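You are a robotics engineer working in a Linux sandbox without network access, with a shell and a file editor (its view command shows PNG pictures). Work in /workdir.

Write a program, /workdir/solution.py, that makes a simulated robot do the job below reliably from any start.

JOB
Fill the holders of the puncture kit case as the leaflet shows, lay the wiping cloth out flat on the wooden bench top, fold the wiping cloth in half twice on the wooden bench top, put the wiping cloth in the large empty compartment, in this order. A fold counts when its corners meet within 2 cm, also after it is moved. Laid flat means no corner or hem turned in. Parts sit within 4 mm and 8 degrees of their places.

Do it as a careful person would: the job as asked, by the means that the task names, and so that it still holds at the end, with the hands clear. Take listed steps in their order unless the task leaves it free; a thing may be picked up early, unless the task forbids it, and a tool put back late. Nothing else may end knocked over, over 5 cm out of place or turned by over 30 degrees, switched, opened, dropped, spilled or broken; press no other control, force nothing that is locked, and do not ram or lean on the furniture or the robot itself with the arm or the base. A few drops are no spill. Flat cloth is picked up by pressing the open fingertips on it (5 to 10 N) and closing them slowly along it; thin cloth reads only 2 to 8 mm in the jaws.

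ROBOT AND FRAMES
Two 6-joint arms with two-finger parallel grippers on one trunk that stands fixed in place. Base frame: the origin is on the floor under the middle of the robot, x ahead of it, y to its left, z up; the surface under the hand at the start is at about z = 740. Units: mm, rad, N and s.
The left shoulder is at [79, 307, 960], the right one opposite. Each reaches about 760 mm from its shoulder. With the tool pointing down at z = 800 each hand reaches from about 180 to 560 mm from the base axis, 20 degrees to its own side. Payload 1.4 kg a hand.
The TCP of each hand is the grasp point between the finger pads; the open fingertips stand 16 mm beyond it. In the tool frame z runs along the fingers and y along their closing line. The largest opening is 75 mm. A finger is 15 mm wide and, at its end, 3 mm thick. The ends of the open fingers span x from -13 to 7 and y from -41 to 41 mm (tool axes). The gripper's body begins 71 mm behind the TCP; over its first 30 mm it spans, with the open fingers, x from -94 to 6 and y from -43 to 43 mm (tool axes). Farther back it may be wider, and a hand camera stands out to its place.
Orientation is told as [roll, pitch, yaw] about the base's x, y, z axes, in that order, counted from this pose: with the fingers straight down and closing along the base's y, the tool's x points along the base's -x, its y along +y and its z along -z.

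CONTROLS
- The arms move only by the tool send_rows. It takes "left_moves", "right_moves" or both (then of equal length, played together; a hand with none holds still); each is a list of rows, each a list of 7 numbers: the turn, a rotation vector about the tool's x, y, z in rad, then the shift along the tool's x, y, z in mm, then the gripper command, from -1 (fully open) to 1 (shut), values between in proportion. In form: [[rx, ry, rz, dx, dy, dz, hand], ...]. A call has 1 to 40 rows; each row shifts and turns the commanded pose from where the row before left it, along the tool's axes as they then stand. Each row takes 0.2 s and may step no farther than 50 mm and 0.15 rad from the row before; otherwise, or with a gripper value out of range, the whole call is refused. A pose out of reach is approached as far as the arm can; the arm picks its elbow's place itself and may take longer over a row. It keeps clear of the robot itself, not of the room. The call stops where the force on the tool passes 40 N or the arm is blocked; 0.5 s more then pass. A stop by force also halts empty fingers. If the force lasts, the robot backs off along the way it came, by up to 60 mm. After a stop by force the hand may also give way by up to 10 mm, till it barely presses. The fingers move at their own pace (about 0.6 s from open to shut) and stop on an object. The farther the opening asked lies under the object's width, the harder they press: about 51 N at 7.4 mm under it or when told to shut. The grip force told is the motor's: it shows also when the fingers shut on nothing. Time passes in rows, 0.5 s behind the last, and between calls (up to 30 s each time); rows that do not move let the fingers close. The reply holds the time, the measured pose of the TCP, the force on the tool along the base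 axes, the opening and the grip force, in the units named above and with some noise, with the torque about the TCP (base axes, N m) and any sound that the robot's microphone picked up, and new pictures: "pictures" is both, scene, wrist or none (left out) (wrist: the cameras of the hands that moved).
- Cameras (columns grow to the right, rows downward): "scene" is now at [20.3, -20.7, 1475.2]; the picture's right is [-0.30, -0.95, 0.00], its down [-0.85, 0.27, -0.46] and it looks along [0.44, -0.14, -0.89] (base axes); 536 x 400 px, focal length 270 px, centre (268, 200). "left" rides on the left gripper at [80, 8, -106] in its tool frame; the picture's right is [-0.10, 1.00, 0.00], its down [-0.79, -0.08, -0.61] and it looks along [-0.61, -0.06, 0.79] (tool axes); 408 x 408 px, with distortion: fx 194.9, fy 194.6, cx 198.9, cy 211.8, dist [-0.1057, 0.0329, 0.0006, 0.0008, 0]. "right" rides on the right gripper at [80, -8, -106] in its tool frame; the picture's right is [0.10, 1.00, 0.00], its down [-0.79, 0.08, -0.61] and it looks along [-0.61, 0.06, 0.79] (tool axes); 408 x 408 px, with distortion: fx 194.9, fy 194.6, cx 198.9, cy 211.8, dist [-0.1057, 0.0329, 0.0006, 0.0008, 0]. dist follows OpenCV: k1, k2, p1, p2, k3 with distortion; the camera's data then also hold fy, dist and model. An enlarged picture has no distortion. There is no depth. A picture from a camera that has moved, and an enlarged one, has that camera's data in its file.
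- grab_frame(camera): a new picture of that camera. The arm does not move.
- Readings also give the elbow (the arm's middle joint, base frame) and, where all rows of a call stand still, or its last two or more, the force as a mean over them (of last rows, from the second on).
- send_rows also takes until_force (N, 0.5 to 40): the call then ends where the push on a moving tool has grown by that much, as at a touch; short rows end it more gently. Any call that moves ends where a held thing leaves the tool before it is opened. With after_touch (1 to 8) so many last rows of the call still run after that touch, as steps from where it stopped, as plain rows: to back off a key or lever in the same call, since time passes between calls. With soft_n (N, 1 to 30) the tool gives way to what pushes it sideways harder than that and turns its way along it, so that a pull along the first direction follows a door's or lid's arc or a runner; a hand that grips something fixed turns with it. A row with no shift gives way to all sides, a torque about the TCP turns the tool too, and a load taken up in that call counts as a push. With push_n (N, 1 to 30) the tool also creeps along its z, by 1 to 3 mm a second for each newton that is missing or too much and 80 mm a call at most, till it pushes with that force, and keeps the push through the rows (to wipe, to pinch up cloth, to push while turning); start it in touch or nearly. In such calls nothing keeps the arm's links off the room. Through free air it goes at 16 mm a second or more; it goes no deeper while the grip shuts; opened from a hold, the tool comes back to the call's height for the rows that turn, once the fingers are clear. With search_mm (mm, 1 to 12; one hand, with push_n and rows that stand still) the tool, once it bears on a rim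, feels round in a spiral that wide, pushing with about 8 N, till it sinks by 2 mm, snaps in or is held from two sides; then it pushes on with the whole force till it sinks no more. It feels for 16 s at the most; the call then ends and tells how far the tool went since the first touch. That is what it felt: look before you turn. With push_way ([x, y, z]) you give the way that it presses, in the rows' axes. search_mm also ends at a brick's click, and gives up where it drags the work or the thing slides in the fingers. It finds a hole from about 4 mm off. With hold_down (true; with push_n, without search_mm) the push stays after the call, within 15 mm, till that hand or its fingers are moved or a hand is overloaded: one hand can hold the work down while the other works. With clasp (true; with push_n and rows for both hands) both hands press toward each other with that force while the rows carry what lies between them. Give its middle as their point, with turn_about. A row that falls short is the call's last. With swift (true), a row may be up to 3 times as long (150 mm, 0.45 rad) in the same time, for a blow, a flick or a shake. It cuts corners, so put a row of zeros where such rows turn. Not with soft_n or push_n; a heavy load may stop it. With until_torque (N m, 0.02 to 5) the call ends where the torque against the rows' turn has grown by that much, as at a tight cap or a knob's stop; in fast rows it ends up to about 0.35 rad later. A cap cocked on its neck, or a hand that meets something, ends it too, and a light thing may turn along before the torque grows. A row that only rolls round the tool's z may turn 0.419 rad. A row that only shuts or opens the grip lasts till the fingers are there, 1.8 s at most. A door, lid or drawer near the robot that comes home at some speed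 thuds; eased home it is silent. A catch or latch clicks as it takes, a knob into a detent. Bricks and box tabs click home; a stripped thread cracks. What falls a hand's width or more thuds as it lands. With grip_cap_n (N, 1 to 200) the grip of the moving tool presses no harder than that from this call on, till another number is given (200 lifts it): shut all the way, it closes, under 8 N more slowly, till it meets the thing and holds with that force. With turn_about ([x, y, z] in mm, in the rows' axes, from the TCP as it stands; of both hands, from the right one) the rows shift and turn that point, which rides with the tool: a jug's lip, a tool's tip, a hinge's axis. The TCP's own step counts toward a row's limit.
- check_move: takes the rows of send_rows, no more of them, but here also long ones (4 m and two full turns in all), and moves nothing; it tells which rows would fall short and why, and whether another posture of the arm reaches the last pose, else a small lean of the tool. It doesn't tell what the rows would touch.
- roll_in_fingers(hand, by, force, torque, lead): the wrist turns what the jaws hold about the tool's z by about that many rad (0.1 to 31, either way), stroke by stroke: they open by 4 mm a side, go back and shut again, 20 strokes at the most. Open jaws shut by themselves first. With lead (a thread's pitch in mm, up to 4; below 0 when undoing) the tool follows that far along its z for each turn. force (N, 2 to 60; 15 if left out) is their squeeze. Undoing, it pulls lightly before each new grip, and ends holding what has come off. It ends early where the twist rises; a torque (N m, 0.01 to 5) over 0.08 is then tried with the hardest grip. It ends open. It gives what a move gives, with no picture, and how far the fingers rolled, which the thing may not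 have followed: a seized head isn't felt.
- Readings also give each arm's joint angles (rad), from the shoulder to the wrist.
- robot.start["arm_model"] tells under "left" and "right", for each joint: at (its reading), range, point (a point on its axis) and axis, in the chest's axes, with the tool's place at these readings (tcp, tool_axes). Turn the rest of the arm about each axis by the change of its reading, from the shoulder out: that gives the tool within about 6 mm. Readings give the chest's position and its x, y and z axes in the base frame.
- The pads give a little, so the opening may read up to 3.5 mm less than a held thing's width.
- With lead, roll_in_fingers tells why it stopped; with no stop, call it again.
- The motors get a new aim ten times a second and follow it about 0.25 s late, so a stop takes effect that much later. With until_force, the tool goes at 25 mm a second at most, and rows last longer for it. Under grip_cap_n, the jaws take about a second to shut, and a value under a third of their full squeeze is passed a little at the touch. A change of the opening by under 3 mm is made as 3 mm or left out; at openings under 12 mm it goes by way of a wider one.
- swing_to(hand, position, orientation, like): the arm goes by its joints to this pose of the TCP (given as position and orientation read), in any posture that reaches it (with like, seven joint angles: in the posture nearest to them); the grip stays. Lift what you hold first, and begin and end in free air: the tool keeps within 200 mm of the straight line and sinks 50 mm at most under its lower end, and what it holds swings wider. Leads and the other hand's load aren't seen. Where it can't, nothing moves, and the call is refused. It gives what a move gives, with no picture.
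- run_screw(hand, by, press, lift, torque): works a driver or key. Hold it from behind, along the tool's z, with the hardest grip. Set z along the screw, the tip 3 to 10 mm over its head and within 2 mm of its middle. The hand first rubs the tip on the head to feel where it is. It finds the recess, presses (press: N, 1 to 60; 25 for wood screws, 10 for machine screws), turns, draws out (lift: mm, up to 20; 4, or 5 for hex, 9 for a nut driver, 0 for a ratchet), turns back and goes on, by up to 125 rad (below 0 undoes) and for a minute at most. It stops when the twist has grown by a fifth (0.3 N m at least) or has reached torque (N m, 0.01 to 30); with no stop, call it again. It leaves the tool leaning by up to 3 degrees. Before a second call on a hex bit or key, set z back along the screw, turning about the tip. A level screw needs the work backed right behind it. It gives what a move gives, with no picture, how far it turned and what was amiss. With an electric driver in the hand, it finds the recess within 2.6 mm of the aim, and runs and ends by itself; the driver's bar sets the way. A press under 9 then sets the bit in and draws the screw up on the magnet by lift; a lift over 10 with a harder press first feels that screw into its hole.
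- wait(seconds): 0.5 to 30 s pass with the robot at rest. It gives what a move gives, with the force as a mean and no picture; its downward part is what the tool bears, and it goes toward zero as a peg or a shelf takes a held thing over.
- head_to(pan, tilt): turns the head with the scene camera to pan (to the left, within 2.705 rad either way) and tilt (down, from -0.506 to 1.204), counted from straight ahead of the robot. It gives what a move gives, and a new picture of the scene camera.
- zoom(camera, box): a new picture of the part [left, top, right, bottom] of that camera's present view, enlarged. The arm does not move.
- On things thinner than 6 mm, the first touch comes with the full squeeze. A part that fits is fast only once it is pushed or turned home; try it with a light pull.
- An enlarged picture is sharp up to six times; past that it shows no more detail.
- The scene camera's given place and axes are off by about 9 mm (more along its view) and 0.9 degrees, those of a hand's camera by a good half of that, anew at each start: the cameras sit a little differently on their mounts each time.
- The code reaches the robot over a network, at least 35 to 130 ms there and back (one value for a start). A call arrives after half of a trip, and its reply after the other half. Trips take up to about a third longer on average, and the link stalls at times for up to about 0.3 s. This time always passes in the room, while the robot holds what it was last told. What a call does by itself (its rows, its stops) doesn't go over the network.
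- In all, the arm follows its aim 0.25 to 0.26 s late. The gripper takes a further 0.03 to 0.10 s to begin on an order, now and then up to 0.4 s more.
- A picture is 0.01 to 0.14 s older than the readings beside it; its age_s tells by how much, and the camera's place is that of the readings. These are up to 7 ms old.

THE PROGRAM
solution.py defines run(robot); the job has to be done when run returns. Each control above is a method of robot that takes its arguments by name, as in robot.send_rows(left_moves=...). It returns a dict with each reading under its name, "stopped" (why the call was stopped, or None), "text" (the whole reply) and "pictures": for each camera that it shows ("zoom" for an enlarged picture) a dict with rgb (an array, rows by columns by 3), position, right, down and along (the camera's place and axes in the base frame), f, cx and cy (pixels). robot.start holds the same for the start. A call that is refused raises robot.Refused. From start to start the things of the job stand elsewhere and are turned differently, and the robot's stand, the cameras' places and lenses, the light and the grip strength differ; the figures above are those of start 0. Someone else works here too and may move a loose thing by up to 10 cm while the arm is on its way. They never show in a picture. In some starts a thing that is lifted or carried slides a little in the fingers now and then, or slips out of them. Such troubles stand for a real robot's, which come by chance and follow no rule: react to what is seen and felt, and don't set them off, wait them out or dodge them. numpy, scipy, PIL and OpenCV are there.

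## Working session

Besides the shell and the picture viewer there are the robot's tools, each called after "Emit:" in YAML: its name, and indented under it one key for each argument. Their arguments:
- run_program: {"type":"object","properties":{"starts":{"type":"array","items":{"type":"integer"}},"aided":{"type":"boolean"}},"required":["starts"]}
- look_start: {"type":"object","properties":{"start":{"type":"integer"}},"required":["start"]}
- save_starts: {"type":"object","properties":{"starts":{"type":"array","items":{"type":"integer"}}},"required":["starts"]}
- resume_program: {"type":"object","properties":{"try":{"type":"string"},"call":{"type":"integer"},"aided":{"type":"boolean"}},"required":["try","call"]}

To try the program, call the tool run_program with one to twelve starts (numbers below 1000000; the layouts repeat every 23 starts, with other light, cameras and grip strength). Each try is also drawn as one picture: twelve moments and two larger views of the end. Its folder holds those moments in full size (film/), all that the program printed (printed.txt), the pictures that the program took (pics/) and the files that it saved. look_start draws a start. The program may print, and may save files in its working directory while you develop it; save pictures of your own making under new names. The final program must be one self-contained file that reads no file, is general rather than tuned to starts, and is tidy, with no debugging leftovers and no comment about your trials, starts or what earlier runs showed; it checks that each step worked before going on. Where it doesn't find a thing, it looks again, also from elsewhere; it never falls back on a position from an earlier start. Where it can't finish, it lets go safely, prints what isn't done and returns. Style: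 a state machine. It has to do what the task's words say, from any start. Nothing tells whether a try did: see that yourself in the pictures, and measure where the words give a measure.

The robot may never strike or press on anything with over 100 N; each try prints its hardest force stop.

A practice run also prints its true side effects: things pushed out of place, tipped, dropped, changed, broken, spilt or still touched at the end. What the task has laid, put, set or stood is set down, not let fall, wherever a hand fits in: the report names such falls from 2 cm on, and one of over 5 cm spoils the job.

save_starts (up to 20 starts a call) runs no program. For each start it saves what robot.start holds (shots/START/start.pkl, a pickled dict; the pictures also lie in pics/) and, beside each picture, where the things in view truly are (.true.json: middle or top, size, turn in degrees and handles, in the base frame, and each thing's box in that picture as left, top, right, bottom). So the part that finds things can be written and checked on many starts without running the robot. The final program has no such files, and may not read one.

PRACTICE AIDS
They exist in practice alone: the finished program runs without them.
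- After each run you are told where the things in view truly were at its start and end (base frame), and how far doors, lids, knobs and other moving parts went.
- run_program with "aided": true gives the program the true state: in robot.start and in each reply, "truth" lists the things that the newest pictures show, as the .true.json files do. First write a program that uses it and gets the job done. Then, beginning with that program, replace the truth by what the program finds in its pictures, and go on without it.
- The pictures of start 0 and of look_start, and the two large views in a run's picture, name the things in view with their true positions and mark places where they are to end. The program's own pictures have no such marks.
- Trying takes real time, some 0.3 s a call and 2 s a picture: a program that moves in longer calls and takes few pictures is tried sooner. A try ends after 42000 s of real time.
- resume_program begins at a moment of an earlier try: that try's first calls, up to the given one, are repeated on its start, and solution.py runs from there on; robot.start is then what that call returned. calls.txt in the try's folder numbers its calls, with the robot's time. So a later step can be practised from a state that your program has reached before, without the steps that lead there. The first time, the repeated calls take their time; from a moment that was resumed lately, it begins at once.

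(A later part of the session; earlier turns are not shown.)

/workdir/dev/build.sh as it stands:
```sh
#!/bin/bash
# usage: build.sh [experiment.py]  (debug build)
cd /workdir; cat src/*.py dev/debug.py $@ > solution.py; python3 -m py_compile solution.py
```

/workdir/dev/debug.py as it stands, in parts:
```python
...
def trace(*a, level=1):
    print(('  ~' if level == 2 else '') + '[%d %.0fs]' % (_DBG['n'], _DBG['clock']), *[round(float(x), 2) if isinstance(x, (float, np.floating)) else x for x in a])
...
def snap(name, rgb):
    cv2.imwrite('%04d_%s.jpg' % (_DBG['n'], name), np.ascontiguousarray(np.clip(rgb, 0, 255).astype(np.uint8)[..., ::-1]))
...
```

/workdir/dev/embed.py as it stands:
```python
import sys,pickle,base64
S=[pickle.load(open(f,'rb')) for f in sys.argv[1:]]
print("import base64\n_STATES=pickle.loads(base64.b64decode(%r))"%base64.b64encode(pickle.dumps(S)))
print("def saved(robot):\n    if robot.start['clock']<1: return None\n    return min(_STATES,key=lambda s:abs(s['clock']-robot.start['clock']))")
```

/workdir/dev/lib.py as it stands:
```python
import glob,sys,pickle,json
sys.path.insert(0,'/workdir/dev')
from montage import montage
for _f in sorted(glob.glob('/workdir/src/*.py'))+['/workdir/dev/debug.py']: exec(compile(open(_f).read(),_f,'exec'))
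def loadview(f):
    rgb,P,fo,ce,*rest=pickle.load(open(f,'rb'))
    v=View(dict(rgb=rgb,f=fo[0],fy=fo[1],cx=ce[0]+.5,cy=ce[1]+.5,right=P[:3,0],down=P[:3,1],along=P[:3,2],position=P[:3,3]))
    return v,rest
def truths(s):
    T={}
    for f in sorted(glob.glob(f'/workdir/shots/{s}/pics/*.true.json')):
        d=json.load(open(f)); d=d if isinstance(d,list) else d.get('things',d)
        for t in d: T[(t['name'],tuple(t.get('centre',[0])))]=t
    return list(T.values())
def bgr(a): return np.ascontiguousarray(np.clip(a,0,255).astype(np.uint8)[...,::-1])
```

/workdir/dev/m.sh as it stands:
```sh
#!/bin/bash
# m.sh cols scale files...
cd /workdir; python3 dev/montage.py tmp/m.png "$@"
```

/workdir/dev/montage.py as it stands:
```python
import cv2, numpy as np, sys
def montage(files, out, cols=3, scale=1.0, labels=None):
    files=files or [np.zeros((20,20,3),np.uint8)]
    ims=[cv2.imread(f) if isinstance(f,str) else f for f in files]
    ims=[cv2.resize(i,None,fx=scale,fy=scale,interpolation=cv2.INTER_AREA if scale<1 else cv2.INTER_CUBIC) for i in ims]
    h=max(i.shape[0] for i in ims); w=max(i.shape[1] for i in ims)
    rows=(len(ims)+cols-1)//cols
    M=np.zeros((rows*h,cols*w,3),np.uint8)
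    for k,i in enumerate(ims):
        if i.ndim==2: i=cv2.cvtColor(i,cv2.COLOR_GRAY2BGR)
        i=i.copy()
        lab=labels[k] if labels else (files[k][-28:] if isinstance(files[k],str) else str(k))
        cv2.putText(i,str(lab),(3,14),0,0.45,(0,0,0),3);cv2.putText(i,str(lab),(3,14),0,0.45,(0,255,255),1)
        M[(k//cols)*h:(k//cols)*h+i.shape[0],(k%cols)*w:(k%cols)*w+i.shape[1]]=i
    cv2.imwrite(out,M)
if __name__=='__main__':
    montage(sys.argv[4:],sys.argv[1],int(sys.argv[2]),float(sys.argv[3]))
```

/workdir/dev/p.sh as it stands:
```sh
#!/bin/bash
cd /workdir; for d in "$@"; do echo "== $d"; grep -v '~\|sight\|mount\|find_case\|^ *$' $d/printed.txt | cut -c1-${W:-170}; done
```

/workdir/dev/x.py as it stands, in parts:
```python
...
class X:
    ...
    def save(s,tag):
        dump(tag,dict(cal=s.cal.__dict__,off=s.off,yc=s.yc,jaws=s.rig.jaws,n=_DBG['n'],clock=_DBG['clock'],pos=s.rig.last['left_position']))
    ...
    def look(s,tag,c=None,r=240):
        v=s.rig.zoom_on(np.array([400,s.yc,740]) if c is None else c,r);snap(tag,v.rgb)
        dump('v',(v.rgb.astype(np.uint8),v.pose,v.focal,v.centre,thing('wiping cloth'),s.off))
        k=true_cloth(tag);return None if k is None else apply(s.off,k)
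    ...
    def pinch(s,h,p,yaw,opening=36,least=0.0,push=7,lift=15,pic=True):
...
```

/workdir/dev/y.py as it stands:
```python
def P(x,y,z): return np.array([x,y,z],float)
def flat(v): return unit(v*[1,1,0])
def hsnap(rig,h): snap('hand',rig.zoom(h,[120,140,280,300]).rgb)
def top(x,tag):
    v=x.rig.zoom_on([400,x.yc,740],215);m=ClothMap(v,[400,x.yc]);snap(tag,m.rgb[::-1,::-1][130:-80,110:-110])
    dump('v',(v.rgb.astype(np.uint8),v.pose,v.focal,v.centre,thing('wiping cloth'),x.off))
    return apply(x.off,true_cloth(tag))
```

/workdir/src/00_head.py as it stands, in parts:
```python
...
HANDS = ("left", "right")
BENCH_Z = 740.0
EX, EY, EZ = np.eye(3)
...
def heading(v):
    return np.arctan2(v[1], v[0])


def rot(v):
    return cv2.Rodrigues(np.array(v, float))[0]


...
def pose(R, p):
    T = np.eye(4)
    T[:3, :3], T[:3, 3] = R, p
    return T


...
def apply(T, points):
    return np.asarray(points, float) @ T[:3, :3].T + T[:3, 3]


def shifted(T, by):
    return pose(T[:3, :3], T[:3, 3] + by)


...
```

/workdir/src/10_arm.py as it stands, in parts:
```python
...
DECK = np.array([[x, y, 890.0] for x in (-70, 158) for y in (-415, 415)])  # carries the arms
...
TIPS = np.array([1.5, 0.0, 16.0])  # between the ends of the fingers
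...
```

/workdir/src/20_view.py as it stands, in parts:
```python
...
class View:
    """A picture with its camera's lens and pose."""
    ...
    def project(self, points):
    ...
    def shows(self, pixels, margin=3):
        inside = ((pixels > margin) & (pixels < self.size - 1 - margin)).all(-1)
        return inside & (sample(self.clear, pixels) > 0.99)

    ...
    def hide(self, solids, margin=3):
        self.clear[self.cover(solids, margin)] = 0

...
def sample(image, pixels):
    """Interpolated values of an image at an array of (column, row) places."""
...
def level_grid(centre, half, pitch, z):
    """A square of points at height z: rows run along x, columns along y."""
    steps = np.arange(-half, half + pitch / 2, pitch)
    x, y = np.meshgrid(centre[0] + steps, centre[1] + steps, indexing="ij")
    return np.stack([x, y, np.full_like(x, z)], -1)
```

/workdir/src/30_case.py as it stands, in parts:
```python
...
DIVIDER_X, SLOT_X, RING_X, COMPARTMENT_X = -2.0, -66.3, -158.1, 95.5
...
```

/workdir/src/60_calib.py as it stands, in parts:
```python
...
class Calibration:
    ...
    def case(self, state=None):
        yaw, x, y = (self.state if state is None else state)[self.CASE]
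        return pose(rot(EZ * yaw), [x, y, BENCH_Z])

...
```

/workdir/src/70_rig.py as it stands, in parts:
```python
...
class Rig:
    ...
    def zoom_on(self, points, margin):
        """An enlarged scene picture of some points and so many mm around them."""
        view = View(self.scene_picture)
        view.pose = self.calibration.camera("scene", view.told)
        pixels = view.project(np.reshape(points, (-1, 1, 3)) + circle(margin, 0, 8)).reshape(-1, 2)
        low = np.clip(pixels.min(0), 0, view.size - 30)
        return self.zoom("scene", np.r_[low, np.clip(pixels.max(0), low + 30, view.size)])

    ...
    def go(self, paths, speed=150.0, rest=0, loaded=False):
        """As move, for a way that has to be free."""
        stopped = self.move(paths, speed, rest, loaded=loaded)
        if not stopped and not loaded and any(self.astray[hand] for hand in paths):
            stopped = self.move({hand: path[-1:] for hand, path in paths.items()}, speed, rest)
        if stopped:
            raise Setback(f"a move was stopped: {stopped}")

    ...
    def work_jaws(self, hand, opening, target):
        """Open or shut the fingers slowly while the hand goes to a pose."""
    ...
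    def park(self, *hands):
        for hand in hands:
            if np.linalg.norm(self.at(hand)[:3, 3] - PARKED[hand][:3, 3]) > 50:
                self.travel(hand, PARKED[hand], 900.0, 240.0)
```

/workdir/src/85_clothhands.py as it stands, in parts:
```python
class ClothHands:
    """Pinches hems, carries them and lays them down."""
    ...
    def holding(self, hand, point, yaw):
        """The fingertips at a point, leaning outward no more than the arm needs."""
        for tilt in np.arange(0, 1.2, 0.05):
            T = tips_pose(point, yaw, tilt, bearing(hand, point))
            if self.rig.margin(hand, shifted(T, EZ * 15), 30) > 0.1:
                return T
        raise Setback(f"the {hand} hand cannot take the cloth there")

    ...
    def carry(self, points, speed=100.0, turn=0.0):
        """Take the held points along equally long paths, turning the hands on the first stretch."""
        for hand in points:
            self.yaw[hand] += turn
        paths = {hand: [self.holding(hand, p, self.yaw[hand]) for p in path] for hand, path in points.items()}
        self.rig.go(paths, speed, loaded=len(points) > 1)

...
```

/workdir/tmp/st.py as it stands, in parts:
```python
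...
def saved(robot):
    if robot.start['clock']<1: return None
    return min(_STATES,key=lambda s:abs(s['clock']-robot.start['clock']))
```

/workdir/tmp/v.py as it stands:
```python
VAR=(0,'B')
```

View /workdir/tmp/m.png

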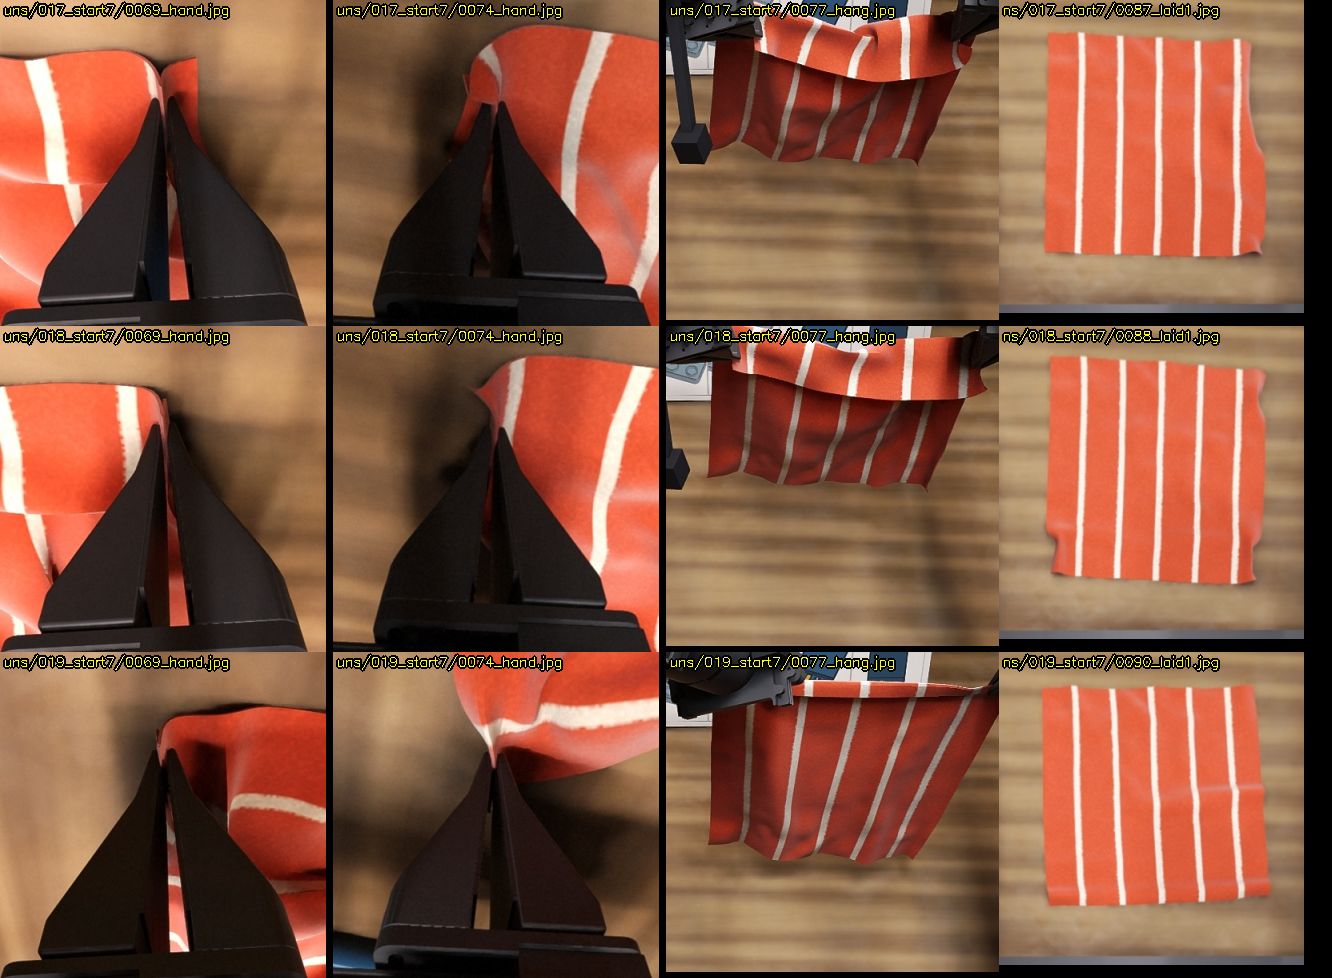

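```bash
cd /workdir && tail -2 runs/019_start7/calls.txt
cat > dev/e3.py <<'E'
def release(x,ch,h,point,out,z=747,stroke=0):
    rig=x.rig;T=ch.holding(h,P(*point[:2],z),ch.yaw[h]);ac=T[:3,1]*np.sign(T[:3,1]@out)
    rig.go({h:[T]},50,loaded=True)
    rig.work_jaws(h,56,shifted(T,ac*15));hsnap(rig,h)
    p=apply(shifted(T,ac*15),TIPS)+out*stroke
    ch.carry({h:[p,p+EZ*40]},70)
def arc(a,b,peak):
    return [a+(b-a)*u+EZ*z for u,z in ((0.1,0.35*peak),(0.3,0.8*peak),(0.5,peak),(0.75,0.65*peak),(0.92,0.3*peak),(1,14))]
def main(robot):
    x=X(robot,saved(robot));rig=x.rig;ch=ClothHands(rig)
    k=x.look('heap');k[:,2]=741
    al=flat(k[3]-k[2]);out=-np.cross(al,EZ)
    S={'left':k[3]-al*17-out*32,'right':k[2]+al*17-out*32};E={'left':k[0]-al*17+out*22,'right':k[1]+al*17+out*22}
    for h in HANDS: ch.pinch(h,S[h],out)
    k=x.look('heap');k[:,2]=741;E={'left':k[0]-al*17+out*22,'right':k[1]+al*17+out*22}
    ch.carry({h:arc(S[h],E[h],90) for h in HANDS});x.look('heap')
    for h in HANDS: release(x,ch,h,E[h],-out,stroke=STROKE)
    rig.park(*HANDS);k=top(x,'fold1');x.save('s3');k[:,2]=741
    h='left';s=(k[0]+k[3])/2+out*66-al*32;e=(k[1]+k[2])/2+out*66+al*22
    ch.pinch(h,s,al);hsnap(rig,h);k=x.look('heap');k[:,2]=741;e=(k[1]+k[2])/2+out*66+al*22
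    ch.carry({h:arc(s,e,90)});release(x,ch,h,e,-al,750,stroke=STROKE)
    rig.park(*HANDS);k=top(x,'fold2');x.save('s4');k[:,2]=741
    h='right';s=k.mean(0)+out*66+al*36
    ch.OPENING=56;ch.pinch(h,s,-al);hsnap(rig,h)
    c=apply(x.cal.case(),[COMPARTMENT_X,0,4]);e=c-EY*35
    ch.carry({h:[s+P(0,-40,60),s+P(0,-90,150),c+P(0,60,150)]});snap('hang',rig.zoom_on(c+P(0,60,100),150).rgb[:,60:-60])
    ch.carry({h:[c+P(0,60,115),c+P(0,25,55),e+EZ*22]});release(x,ch,h,e,-EY,751)
    rig.park(*HANDS);x.look('end',c,130)
E
python3 dev/embed.py runs/019*/*_s2.pkl > tmp/st.py; echo "STROKE=0" > tmp/v.py; dev/build.sh dev/x.py dev/y.py tmp/st.py tmp/v.py dev/e3.py
```

```text
91 151.9 s wait
92 152.0 s zoom
```

Emit:
resume_program:
  try: "019_start7"
  call: 92
  aided: true

```text
start 7: the program ran to its end; ended at 241 s after 57 calls; force stops 0; side effects: none; picture: runs/020_start7/film.png
truly, at the start (base frame, mm): puncture kit case middle [450.0, -86.0, 751.0], turned -94.0 degrees; tyre lever middle [369.0, 239.0, 755.0], turned -90.0 degrees; tyre lever middle [370.0, 149.0, 755.0], turned -90.0 degrees; gas cartridge middle [370.0, 193.0, 760.0], turned -90.0 degrees; gas cartridge middle [370.0, 103.0, 760.0], turned -90.0 degrees; patch tin middle [240.0, 110.0, 760.0], turned -90.0 degrees; spoke key middle [240.0, 180.0, 757.0], turned -90.0 degrees; glue bottle middle [265.0, 233.0, 775.0], turned 167.0 degrees; wiping cloth middle [622.0, 235.0, 752.0], its own corners [[654.0, 244.0, 743.0], [671.0, 186.0, 741.0], [503.0, 199.0, 743.0], [598.0, 364.0, 742.0]], 33% lying open; wooden bench top top [590.0, -250.0, 740.0], turned -90.0 degrees; large empty compartment top [546.0, -92.0, 744.0], turned -94.0 degrees; puncture parts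 board middle [310.0, 171.0, 746.0], turned -90.0 degrees
truly, at the end (base frame, mm): puncture kit case middle [448.0, -504.0, 751.0], turned -94.0 degrees; tyre lever middle [369.0, 239.0, 755.0], turned -90.0 degrees; tyre lever middle [370.0, 149.0, 755.0], turned -90.0 degrees; gas cartridge middle [370.0, 193.0, 760.0], turned -90.0 degrees; gas cartridge middle [370.0, 103.0, 760.0], turned -90.0 degrees; patch tin middle [240.0, 110.0, 760.0], turned -90.0 degrees; spoke key middle [240.0, 180.0, 757.0], turned -90.0 degrees; glue bottle middle [265.0, 233.0, 775.0], turned 167.0 degrees; wiping cloth middle [546.0, -496.0, 753.0], its own corners [[618.0, -575.0, 762.0], [629.0, -422.0, 762.0], [611.0, -549.0, 747.0], [605.0, -573.0, 745.0]], 31% lying open; wooden bench top top [590.0, -250.0, 740.0], turned -90.0 degrees; large empty compartment top [544.0, -511.0, 744.0], turned -94.0 degrees; puncture parts board middle [310.0, 171.0, 746.0], turned -90.0 degrees
```

```bash
cd /workdir && dev/p.sh runs/020* ;  dev/m.sh 5 0.7 $(ls runs/020*/*.jpg | grep -v heap)
```

```text
== runs/020_start7
[97 153s] TRUE cloth heap [[524, 17, 742], [525, -249, 743], [265, -269, 744], [252, 7, 742]] 0.97 751.0 
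[101 162s] pinch left -1.52 0.0 2.8 [-12.51   0.46   0.24] [-3.2  0.6  9.4]
[102 163s] lifted 2.8
[105 170s] pinch right 1.62 0.0 2.8 [-14.44  -0.95   0.93] [-2.9  0.7  9. ]
[106 171s] lifted 2.8
[107 171s] TRUE cloth heap [[517, 19, 742], [520, -250, 743], [298, -262, 753], [278, 9, 745]] 0.88 765.0 
[109 176s] TRUE cloth heap [[520, 18, 742], [520, -250, 743], [499, -244, 759], [500, 12, 768]] 0.46 786.0 
[120 193s] TRUE cloth fold1 [[520, 19, 741], [520, -252, 741], [518, -250, 756], [510, 16, 757]] 0.48 757.0 
[124 202s] pinch left 0.05 0.24 4.0 [-3.41 11.2  -3.34] [-4.4  4.9  9.1]
[125 203s] lifted 4.0
[127 203s] TRUE cloth heap [[509, 23, 746], [517, -248, 741], [515, -246, 756], [505, 18, 760]] 0.45 768.0 
[134 216s] TRUE cloth fold2 [[535, -268, 752], [516, -249, 741], [529, -248, 743], [537, -274, 741]] 0.29 757.0 
[137 224s] pinch right 0.05 0.0 3.5 [  1.32 -10.36   0.76] [ 0.5 -0.2  8.1]
[138 225s] lifted 3.4
[149 241s] TRUE cloth end [[618, -575, 762], [629, -422, 762], [611, -549, 747], [605, -573, 745]] 0.31 779.0 
```

View /workdir/tmp/m.png

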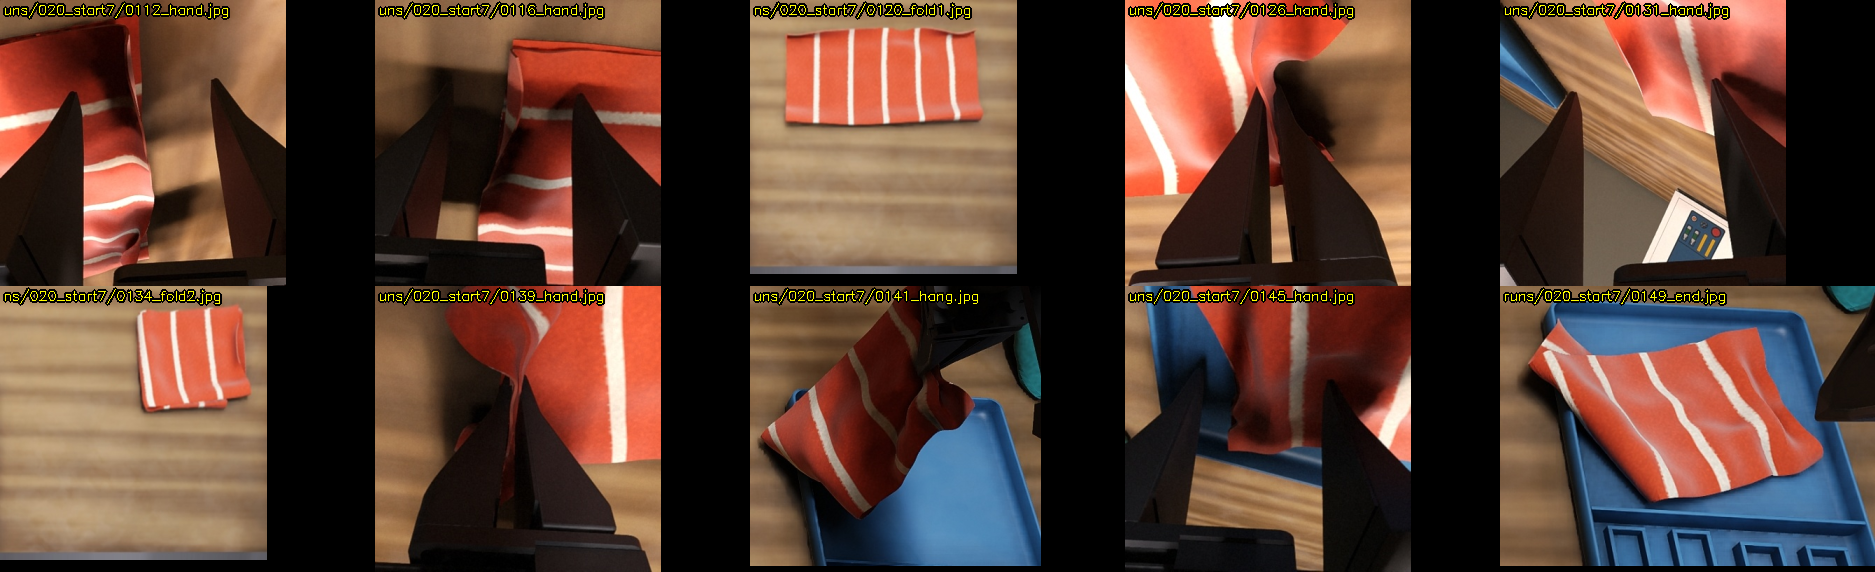

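```bash
cd /workdir
cat > src/35_board.py <<'E'


# ----------------------------------------------------------------------------- the parts board

BOARD_HALF, BOARD_TOP = np.array([125.0, 95.0]), BENCH_Z + 9


def rectangle(half):
    return np.array([[1, 1, 0], [-1, 1, 0], [-1, -1, 0], [1, -1, 0]]) * [*half, 0]


def is_wood(rgb):
    red, green, blue = np.moveaxis(np.log(rgb + 4), -1, 0)
    return (green - blue > 0.15) & (red > green) & (red - green < 0.15 + 0.65 * (green - blue))


def spot_board(view, near):
    """The pose of a rectangle of the board's size that is paler than the wood around it."""
    pitch = 2.0
    grid = level_grid(near, 330, pitch, BOARD_TOP)
    pixels = view.project(grid)
    rgb = sample(view.smooth, pixels)
    usable = ndimage.binary_erosion(is_wood(rgb) & view.shows(pixels), iterations=2)
    slopes = [ndimage.gaussian_filter(np.log(rgb[..., 1] + 4), 1.0, order=o) * usable for o in ((1, 0), (0, 1))]
    patch = level_grid((0, 0), 164, pitch, 0)
    best, found = 0.2, None
    for yaw in np.radians(np.arange(-90, 90, 1.5)):
        R = rot(EZ * yaw)
        local = (patch @ R)[..., :2]
        score = 0.0
        for axis in (0, 1):
            beyond = np.abs(local) - BOARD_HALF
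            side = np.clip(1 - np.abs(beyond[..., axis]) / pitch, 0, 1) * (beyond[..., 1 - axis] < 0)
            rise = np.clip((slopes[0] * R[0, axis] + slopes[1] * R[1, axis]) / 0.04, -1, 1)
            score += cv2.filter2D(rise.astype(np.float32), -1, (-side * np.sign(local[..., axis])).astype(np.float32),
                                  borderType=cv2.BORDER_CONSTANT) * pitch / (4 * BOARD_HALF.sum())
        if score.max() > best:
            best, found = score.max(), pose(R, grid.reshape(-1, 3)[score.argmax()])
    trace("board", best, found if found is None else found[:3, 3])
    return found
E
cat > tmp/a.py <<'E'
exec(open('dev/lib.py').read())
for s in (1,2,3,4,5,7,8,11):
    d=pickle.load(open(f'runs/005_start{s}/survey.pkl','rb'))
    t=[t for t in d['truth'] if 'board' in t['name']][0]
    for k in ('scene','board'):
        v=View(d[k]);v.hide([DECK]);t0=time.time();B=spot_board(v,np.array(t['centre'])+[30,-40,0])
        print(s,k,B[:3,3]-t['centre'],np.degrees(heading(B[:3,0]))-90-t['yaw'],time.time()-t0)
E
python3 tmp/a.py | paste - -
```

```text
[0 0s] board 0.55 [288. 177. 749.]	1 scene [18.  2.  3.] 0.0 1.3541693687438965
[0 0s] board 0.58 [288. 177. 749.]	1 board [18.  2.  3.] 0.0 1.3733530044555664
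[0 0s] board 0.52 [300. 239. 749.]	2 scene [30. 64.  3.] 88.5 1.3152449131011963
[0 0s] board 0.54 [268. 177. 749.]	2 board [-2.  2.  3.] 0.0 1.3314273357391357
[0 0s] board 0.8 [343. 322. 749.]	3 scene [-2. -4.  3.] 2.0 1.2608273029327393
[0 0s] board 0.75 [345. 322. 749.]	3 board [ 0. -4.  3.] 2.0 1.3202078342437744
[0 0s] board 0.63 [301. 326. 749.]	4 scene [-14.   4.   3.] 1.0 1.2948038578033447
[0 0s] board 0.65 [381. 324. 749.]	4 board [66.  2.  3.] -0.5 1.3388996124267578
[0 0s] board 0.61 [302. 127. 749.]	5 scene [-8. -2.  3.] -0.5 1.1682288646697998
[0 0s] board 0.64 [300. 127. 749.]	5 board [-10.  -2.   3.] -0.5 1.2731003761291504
[0 0s] board 0.67 [302. 175. 749.]	7 scene [-8.  4.  3.] 0.0 1.2468838691711426
[0 0s] board 0.74 [300. 175. 749.]	7 board [-10.   4.   3.] 0.0 1.2881720066070557
[0 0s] board 0.6 [314. 230. 749.]	8 scene [18.  8.  3.] -1.0 1.272524356842041
[0 0s] board 0.65 [368. 260. 749.]	8 board [72. 38.  3.] 87.5 1.2928102016448975
[0 0s] board 0.77 [336. 232. 749.]	11 scene [10.  6.  3.] 0.0 1.240898609161377
[0 0s] board 0.7 [334. 232. 749.]	11 board [8. 6. 3.] 0.0 1.297886610031128
```

```bash
cd /workdir && ls && wc -l src/*.py dev/*.py && cat src/00_head.py src/10_arm.py
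```

```text
__pycache__
dev
pics
runs
shots
solution.py
src
start0
tmp
   72 src/00_head.py
   86 src/10_arm.py
  151 src/20_view.py
  134 src/30_case.py
   40 src/35_board.py
   25 src/50_cloth.py
  125 src/60_calib.py
  208 src/70_rig.py
   60 src/80_job.py
   64 src/85_clothhands.py
   37 dev/armfit.py
   29 dev/armfit2.py
   38 dev/armfit3.py
   32 dev/ba.py
   87 dev/base0.py
   87 dev/casefit.py
   32 dev/debug.py
   26 dev/e1.py
   44 dev/e2.py
   28 dev/e3.py
    4 dev/embed.py
   44 dev/fing.py
   23 dev/k0.py
   15 dev/lib.py
   17 dev/montage.py
   13 dev/t.py
   50 dev/x.py
    7 dev/y.py
 1578 total
"""Pack a puncture kit: fill the holders, then spread, fold and stow the wiping cloth.

Lengths are in mm and angles in rad. A pose is a 4 x 4 matrix in the base frame.
"""
from copy import copy
from functools import cached_property

import cv2
import numpy as np
from scipy import ndimage
from scipy.spatial.transform import Rotation

HANDS = ("left", "right")
BENCH_Z = 740.0
EX, EY, EZ = np.eye(3)


# ----------------------------------------------------------------------------- geometry

def unit(v):
    v = np.asarray(v, float)
    return v / (np.linalg.norm(v, axis=-1, keepdims=True) + 1e-12)


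def wrap(angle):
    return (angle + np.pi) % (2 * np.pi) - np.pi


def heading(v):
    return np.arctan2(v[1], v[0])


def rot(v):
    return cv2.Rodrigues(np.array(v, float))[0]


def rotvec(R):
    return Rotation.from_matrix(R).as_rotvec()


def pose(R, p):
    T = np.eye(4)
    T[:3, :3], T[:3, 3] = R, p
    return T


def inverse(T):
    return pose(T[:3, :3].T, -T[:3, :3].T @ T[:3, 3])


def apply(T, points):
    return np.asarray(points, float) @ T[:3, :3].T + T[:3, 3]


def shifted(T, by):
    return pose(T[:3, :3], T[:3, 3] + by)


def stepped(T, step):
    """T after a step (turn, shift) along its own axes."""
    return T @ pose(rot(step[:3]), step[3:])


def step_between(A, B):
    D = inverse(A) @ B
    return np.r_[rotvec(D[:3, :3]), D[:3, 3]]


def circle(radius, z, count=32):
    a = np.arange(count) * 2 * np.pi / count
    return np.c_[radius * np.cos(a), radius * np.sin(a), np.full(count, float(z))]


# ----------------------------------------------------------------------------- the arms

DOWN = np.diag([-1.0, 1.0, -1.0])
SIDE = {"left": 1, "right": -1}
ARM_BASE = {hand: np.array([60.0, 300.0 * side, 960.0]) for hand, side in SIDE.items()}
LINKS = np.array([[0, 0, 0], [20, 0, 0], [0, 0, 264], [245, 0, 60], [74, 0, 0], [0, 0, 0]], float)
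JOINT_AXES = (EZ, EY, EY, EY, EZ, EX)
FLANGE = pose(rot(EY * np.pi / 2), [166.3, 0, -44])
JOINT_RANGE = np.array([[-2.5, 2.5], [-1.53, 2.05], [-1.12, 1.48],
                        [-1.53, 1.53], [-1.53, 1.53], [-2.05, 2.05]])
JOINT_STIFFNESS = np.array([80, 80, 80, 12, 10, 10]) * 1000.0
DECK = np.array([[x, y, 890.0] for x in (-70, 158) for y in (-415, 415)])  # carries the arms
FINGERTIP = np.array([7.0, 1.7, 15.5])  # in the tool frame, y counted from the pad
TIPS = np.array([1.5, 0.0, 16.0])  # between the ends of the fingers
FINGER = [np.array([[7, 0, 16], [7, 3.2, 16], [-4, 0, 16], [-4, 3.2, 16],
                    [6, 0, -17], [6, 10.5, -17], [-38, 0, -17], [-38, 10.5, -17]], float),
          np.array([[6, 0, -17], [6, 10.5, -17], [-38, 0, -17], [-38, 10.5, -17],
                    [6, 0, -68], [6, 32, -68], [-80, 0, -68], [-80, 32, -68]], float)]
PALM = np.array([[x, y, z] for x in (-94, 6) for y in (-50, 50) for z in (-62, -125)], float)


def link_frames(hand, q, links=LINKS):
    """The frames of an arm's six links and of its tool."""
    frames = [pose(np.eye(3), ARM_BASE[hand])]
    for axis, angle, link in zip(JOINT_AXES, q, links):
        frames.append(frames[-1] @ pose(rot(axis * angle), link))
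    return frames[1:] + [frames[-1] @ FLANGE]


def joints(hand, T):
    """Joint angles for a tool pose; beyond reach, those of the stretched arm."""
    wrist = apply(T, [-44, 0, -166.3]) - ARM_BASE[hand]
    swing = heading(wrist)
    axes = rot(-EZ * swing) @ T[:3, :3]
    yaw, pitch = np.arcsin(np.clip(axes[1, 2], -1, 1)), np.arctan2(-axes[2, 2], axes[0, 2])
    if pitch < -np.pi / 2:
        pitch += 2 * np.pi
    out = np.hypot(wrist[0], wrist[1]) - 74 * np.cos(pitch) - 20
    up = wrist[2] + 74 * np.sin(pitch)
    upper, fore = 264.0, np.hypot(245, 60)
    bend = np.arccos(np.clip((out ** 2 + up ** 2 - upper ** 2 - fore ** 2) / (2 * upper * fore), -1, 1))
    shoulder = np.arctan2(out, up) - np.arctan2(fore * np.sin(bend), upper + fore * np.cos(bend))
    elbow = bend + np.arctan2(60, 245) - np.pi / 2
    rest = (rot(EY * pitch) @ rot(EZ * yaw)).T @ axes
    return np.array([swing, shoulder, elbow, pitch - shoulder - elbow, yaw,
                     np.arctan2(rest[2, 1], rest[1, 1])])


def reach_margin(hand, T):
    """How far the tightest joint is from its limit; negative when the pose is out of reach."""
    q = joints(hand, T)
    return min((q - JOINT_RANGE[:, 0]).min(), (JOINT_RANGE[:, 1] - q).min())


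def pressing(hand, T, force):
    """The pose to aim at so that the soft arm, held up at T, presses down with that force."""
    q = joints(hand, T)
    frames = link_frames(hand, q)
    torques = [f[:3, :3] @ axis @ np.cross(apply(T, TIPS) - f[:3, 3], -EZ * force)
               for f, axis in zip(frames, JOINT_AXES)]
    return link_frames(hand, q + torques / JOINT_STIFFNESS)[-1] @ inverse(frames[-1]) @ T


def bearing(hand, point):
    return heading(np.asarray(point)[:2] - ARM_BASE[hand][:2])


def tool_pose(point, yaw, tilt=0.0, toward=None):
    """Fingers down and turned by yaw, then tilted so that they point toward a heading."""
    lean = rot(rot(EZ * (yaw if toward is None else toward)) @ EY * -tilt)
    return pose(lean @ rot(EZ * yaw) @ DOWN, point)


def tips_pose(point, yaw, tilt=0.0, toward=None):
    """As tool_pose, with the lowest edge of the fingertips at the point's height."""
    R = tool_pose(point, yaw, tilt, toward)[:3, :3]
    return pose(R, point - R @ TIPS + EZ * 5.5 * abs(R[2, 0]))


def finger_solids(opening):
    return [(solid + EY * opening / 2) * [1, side, 1] for solid in FINGER for side in (-1, 1)]


PARKED = {hand: tool_pose([270, 320 * side, 1130], 0.1 * side, 0.6) for hand, side in SIDE.items()}
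```

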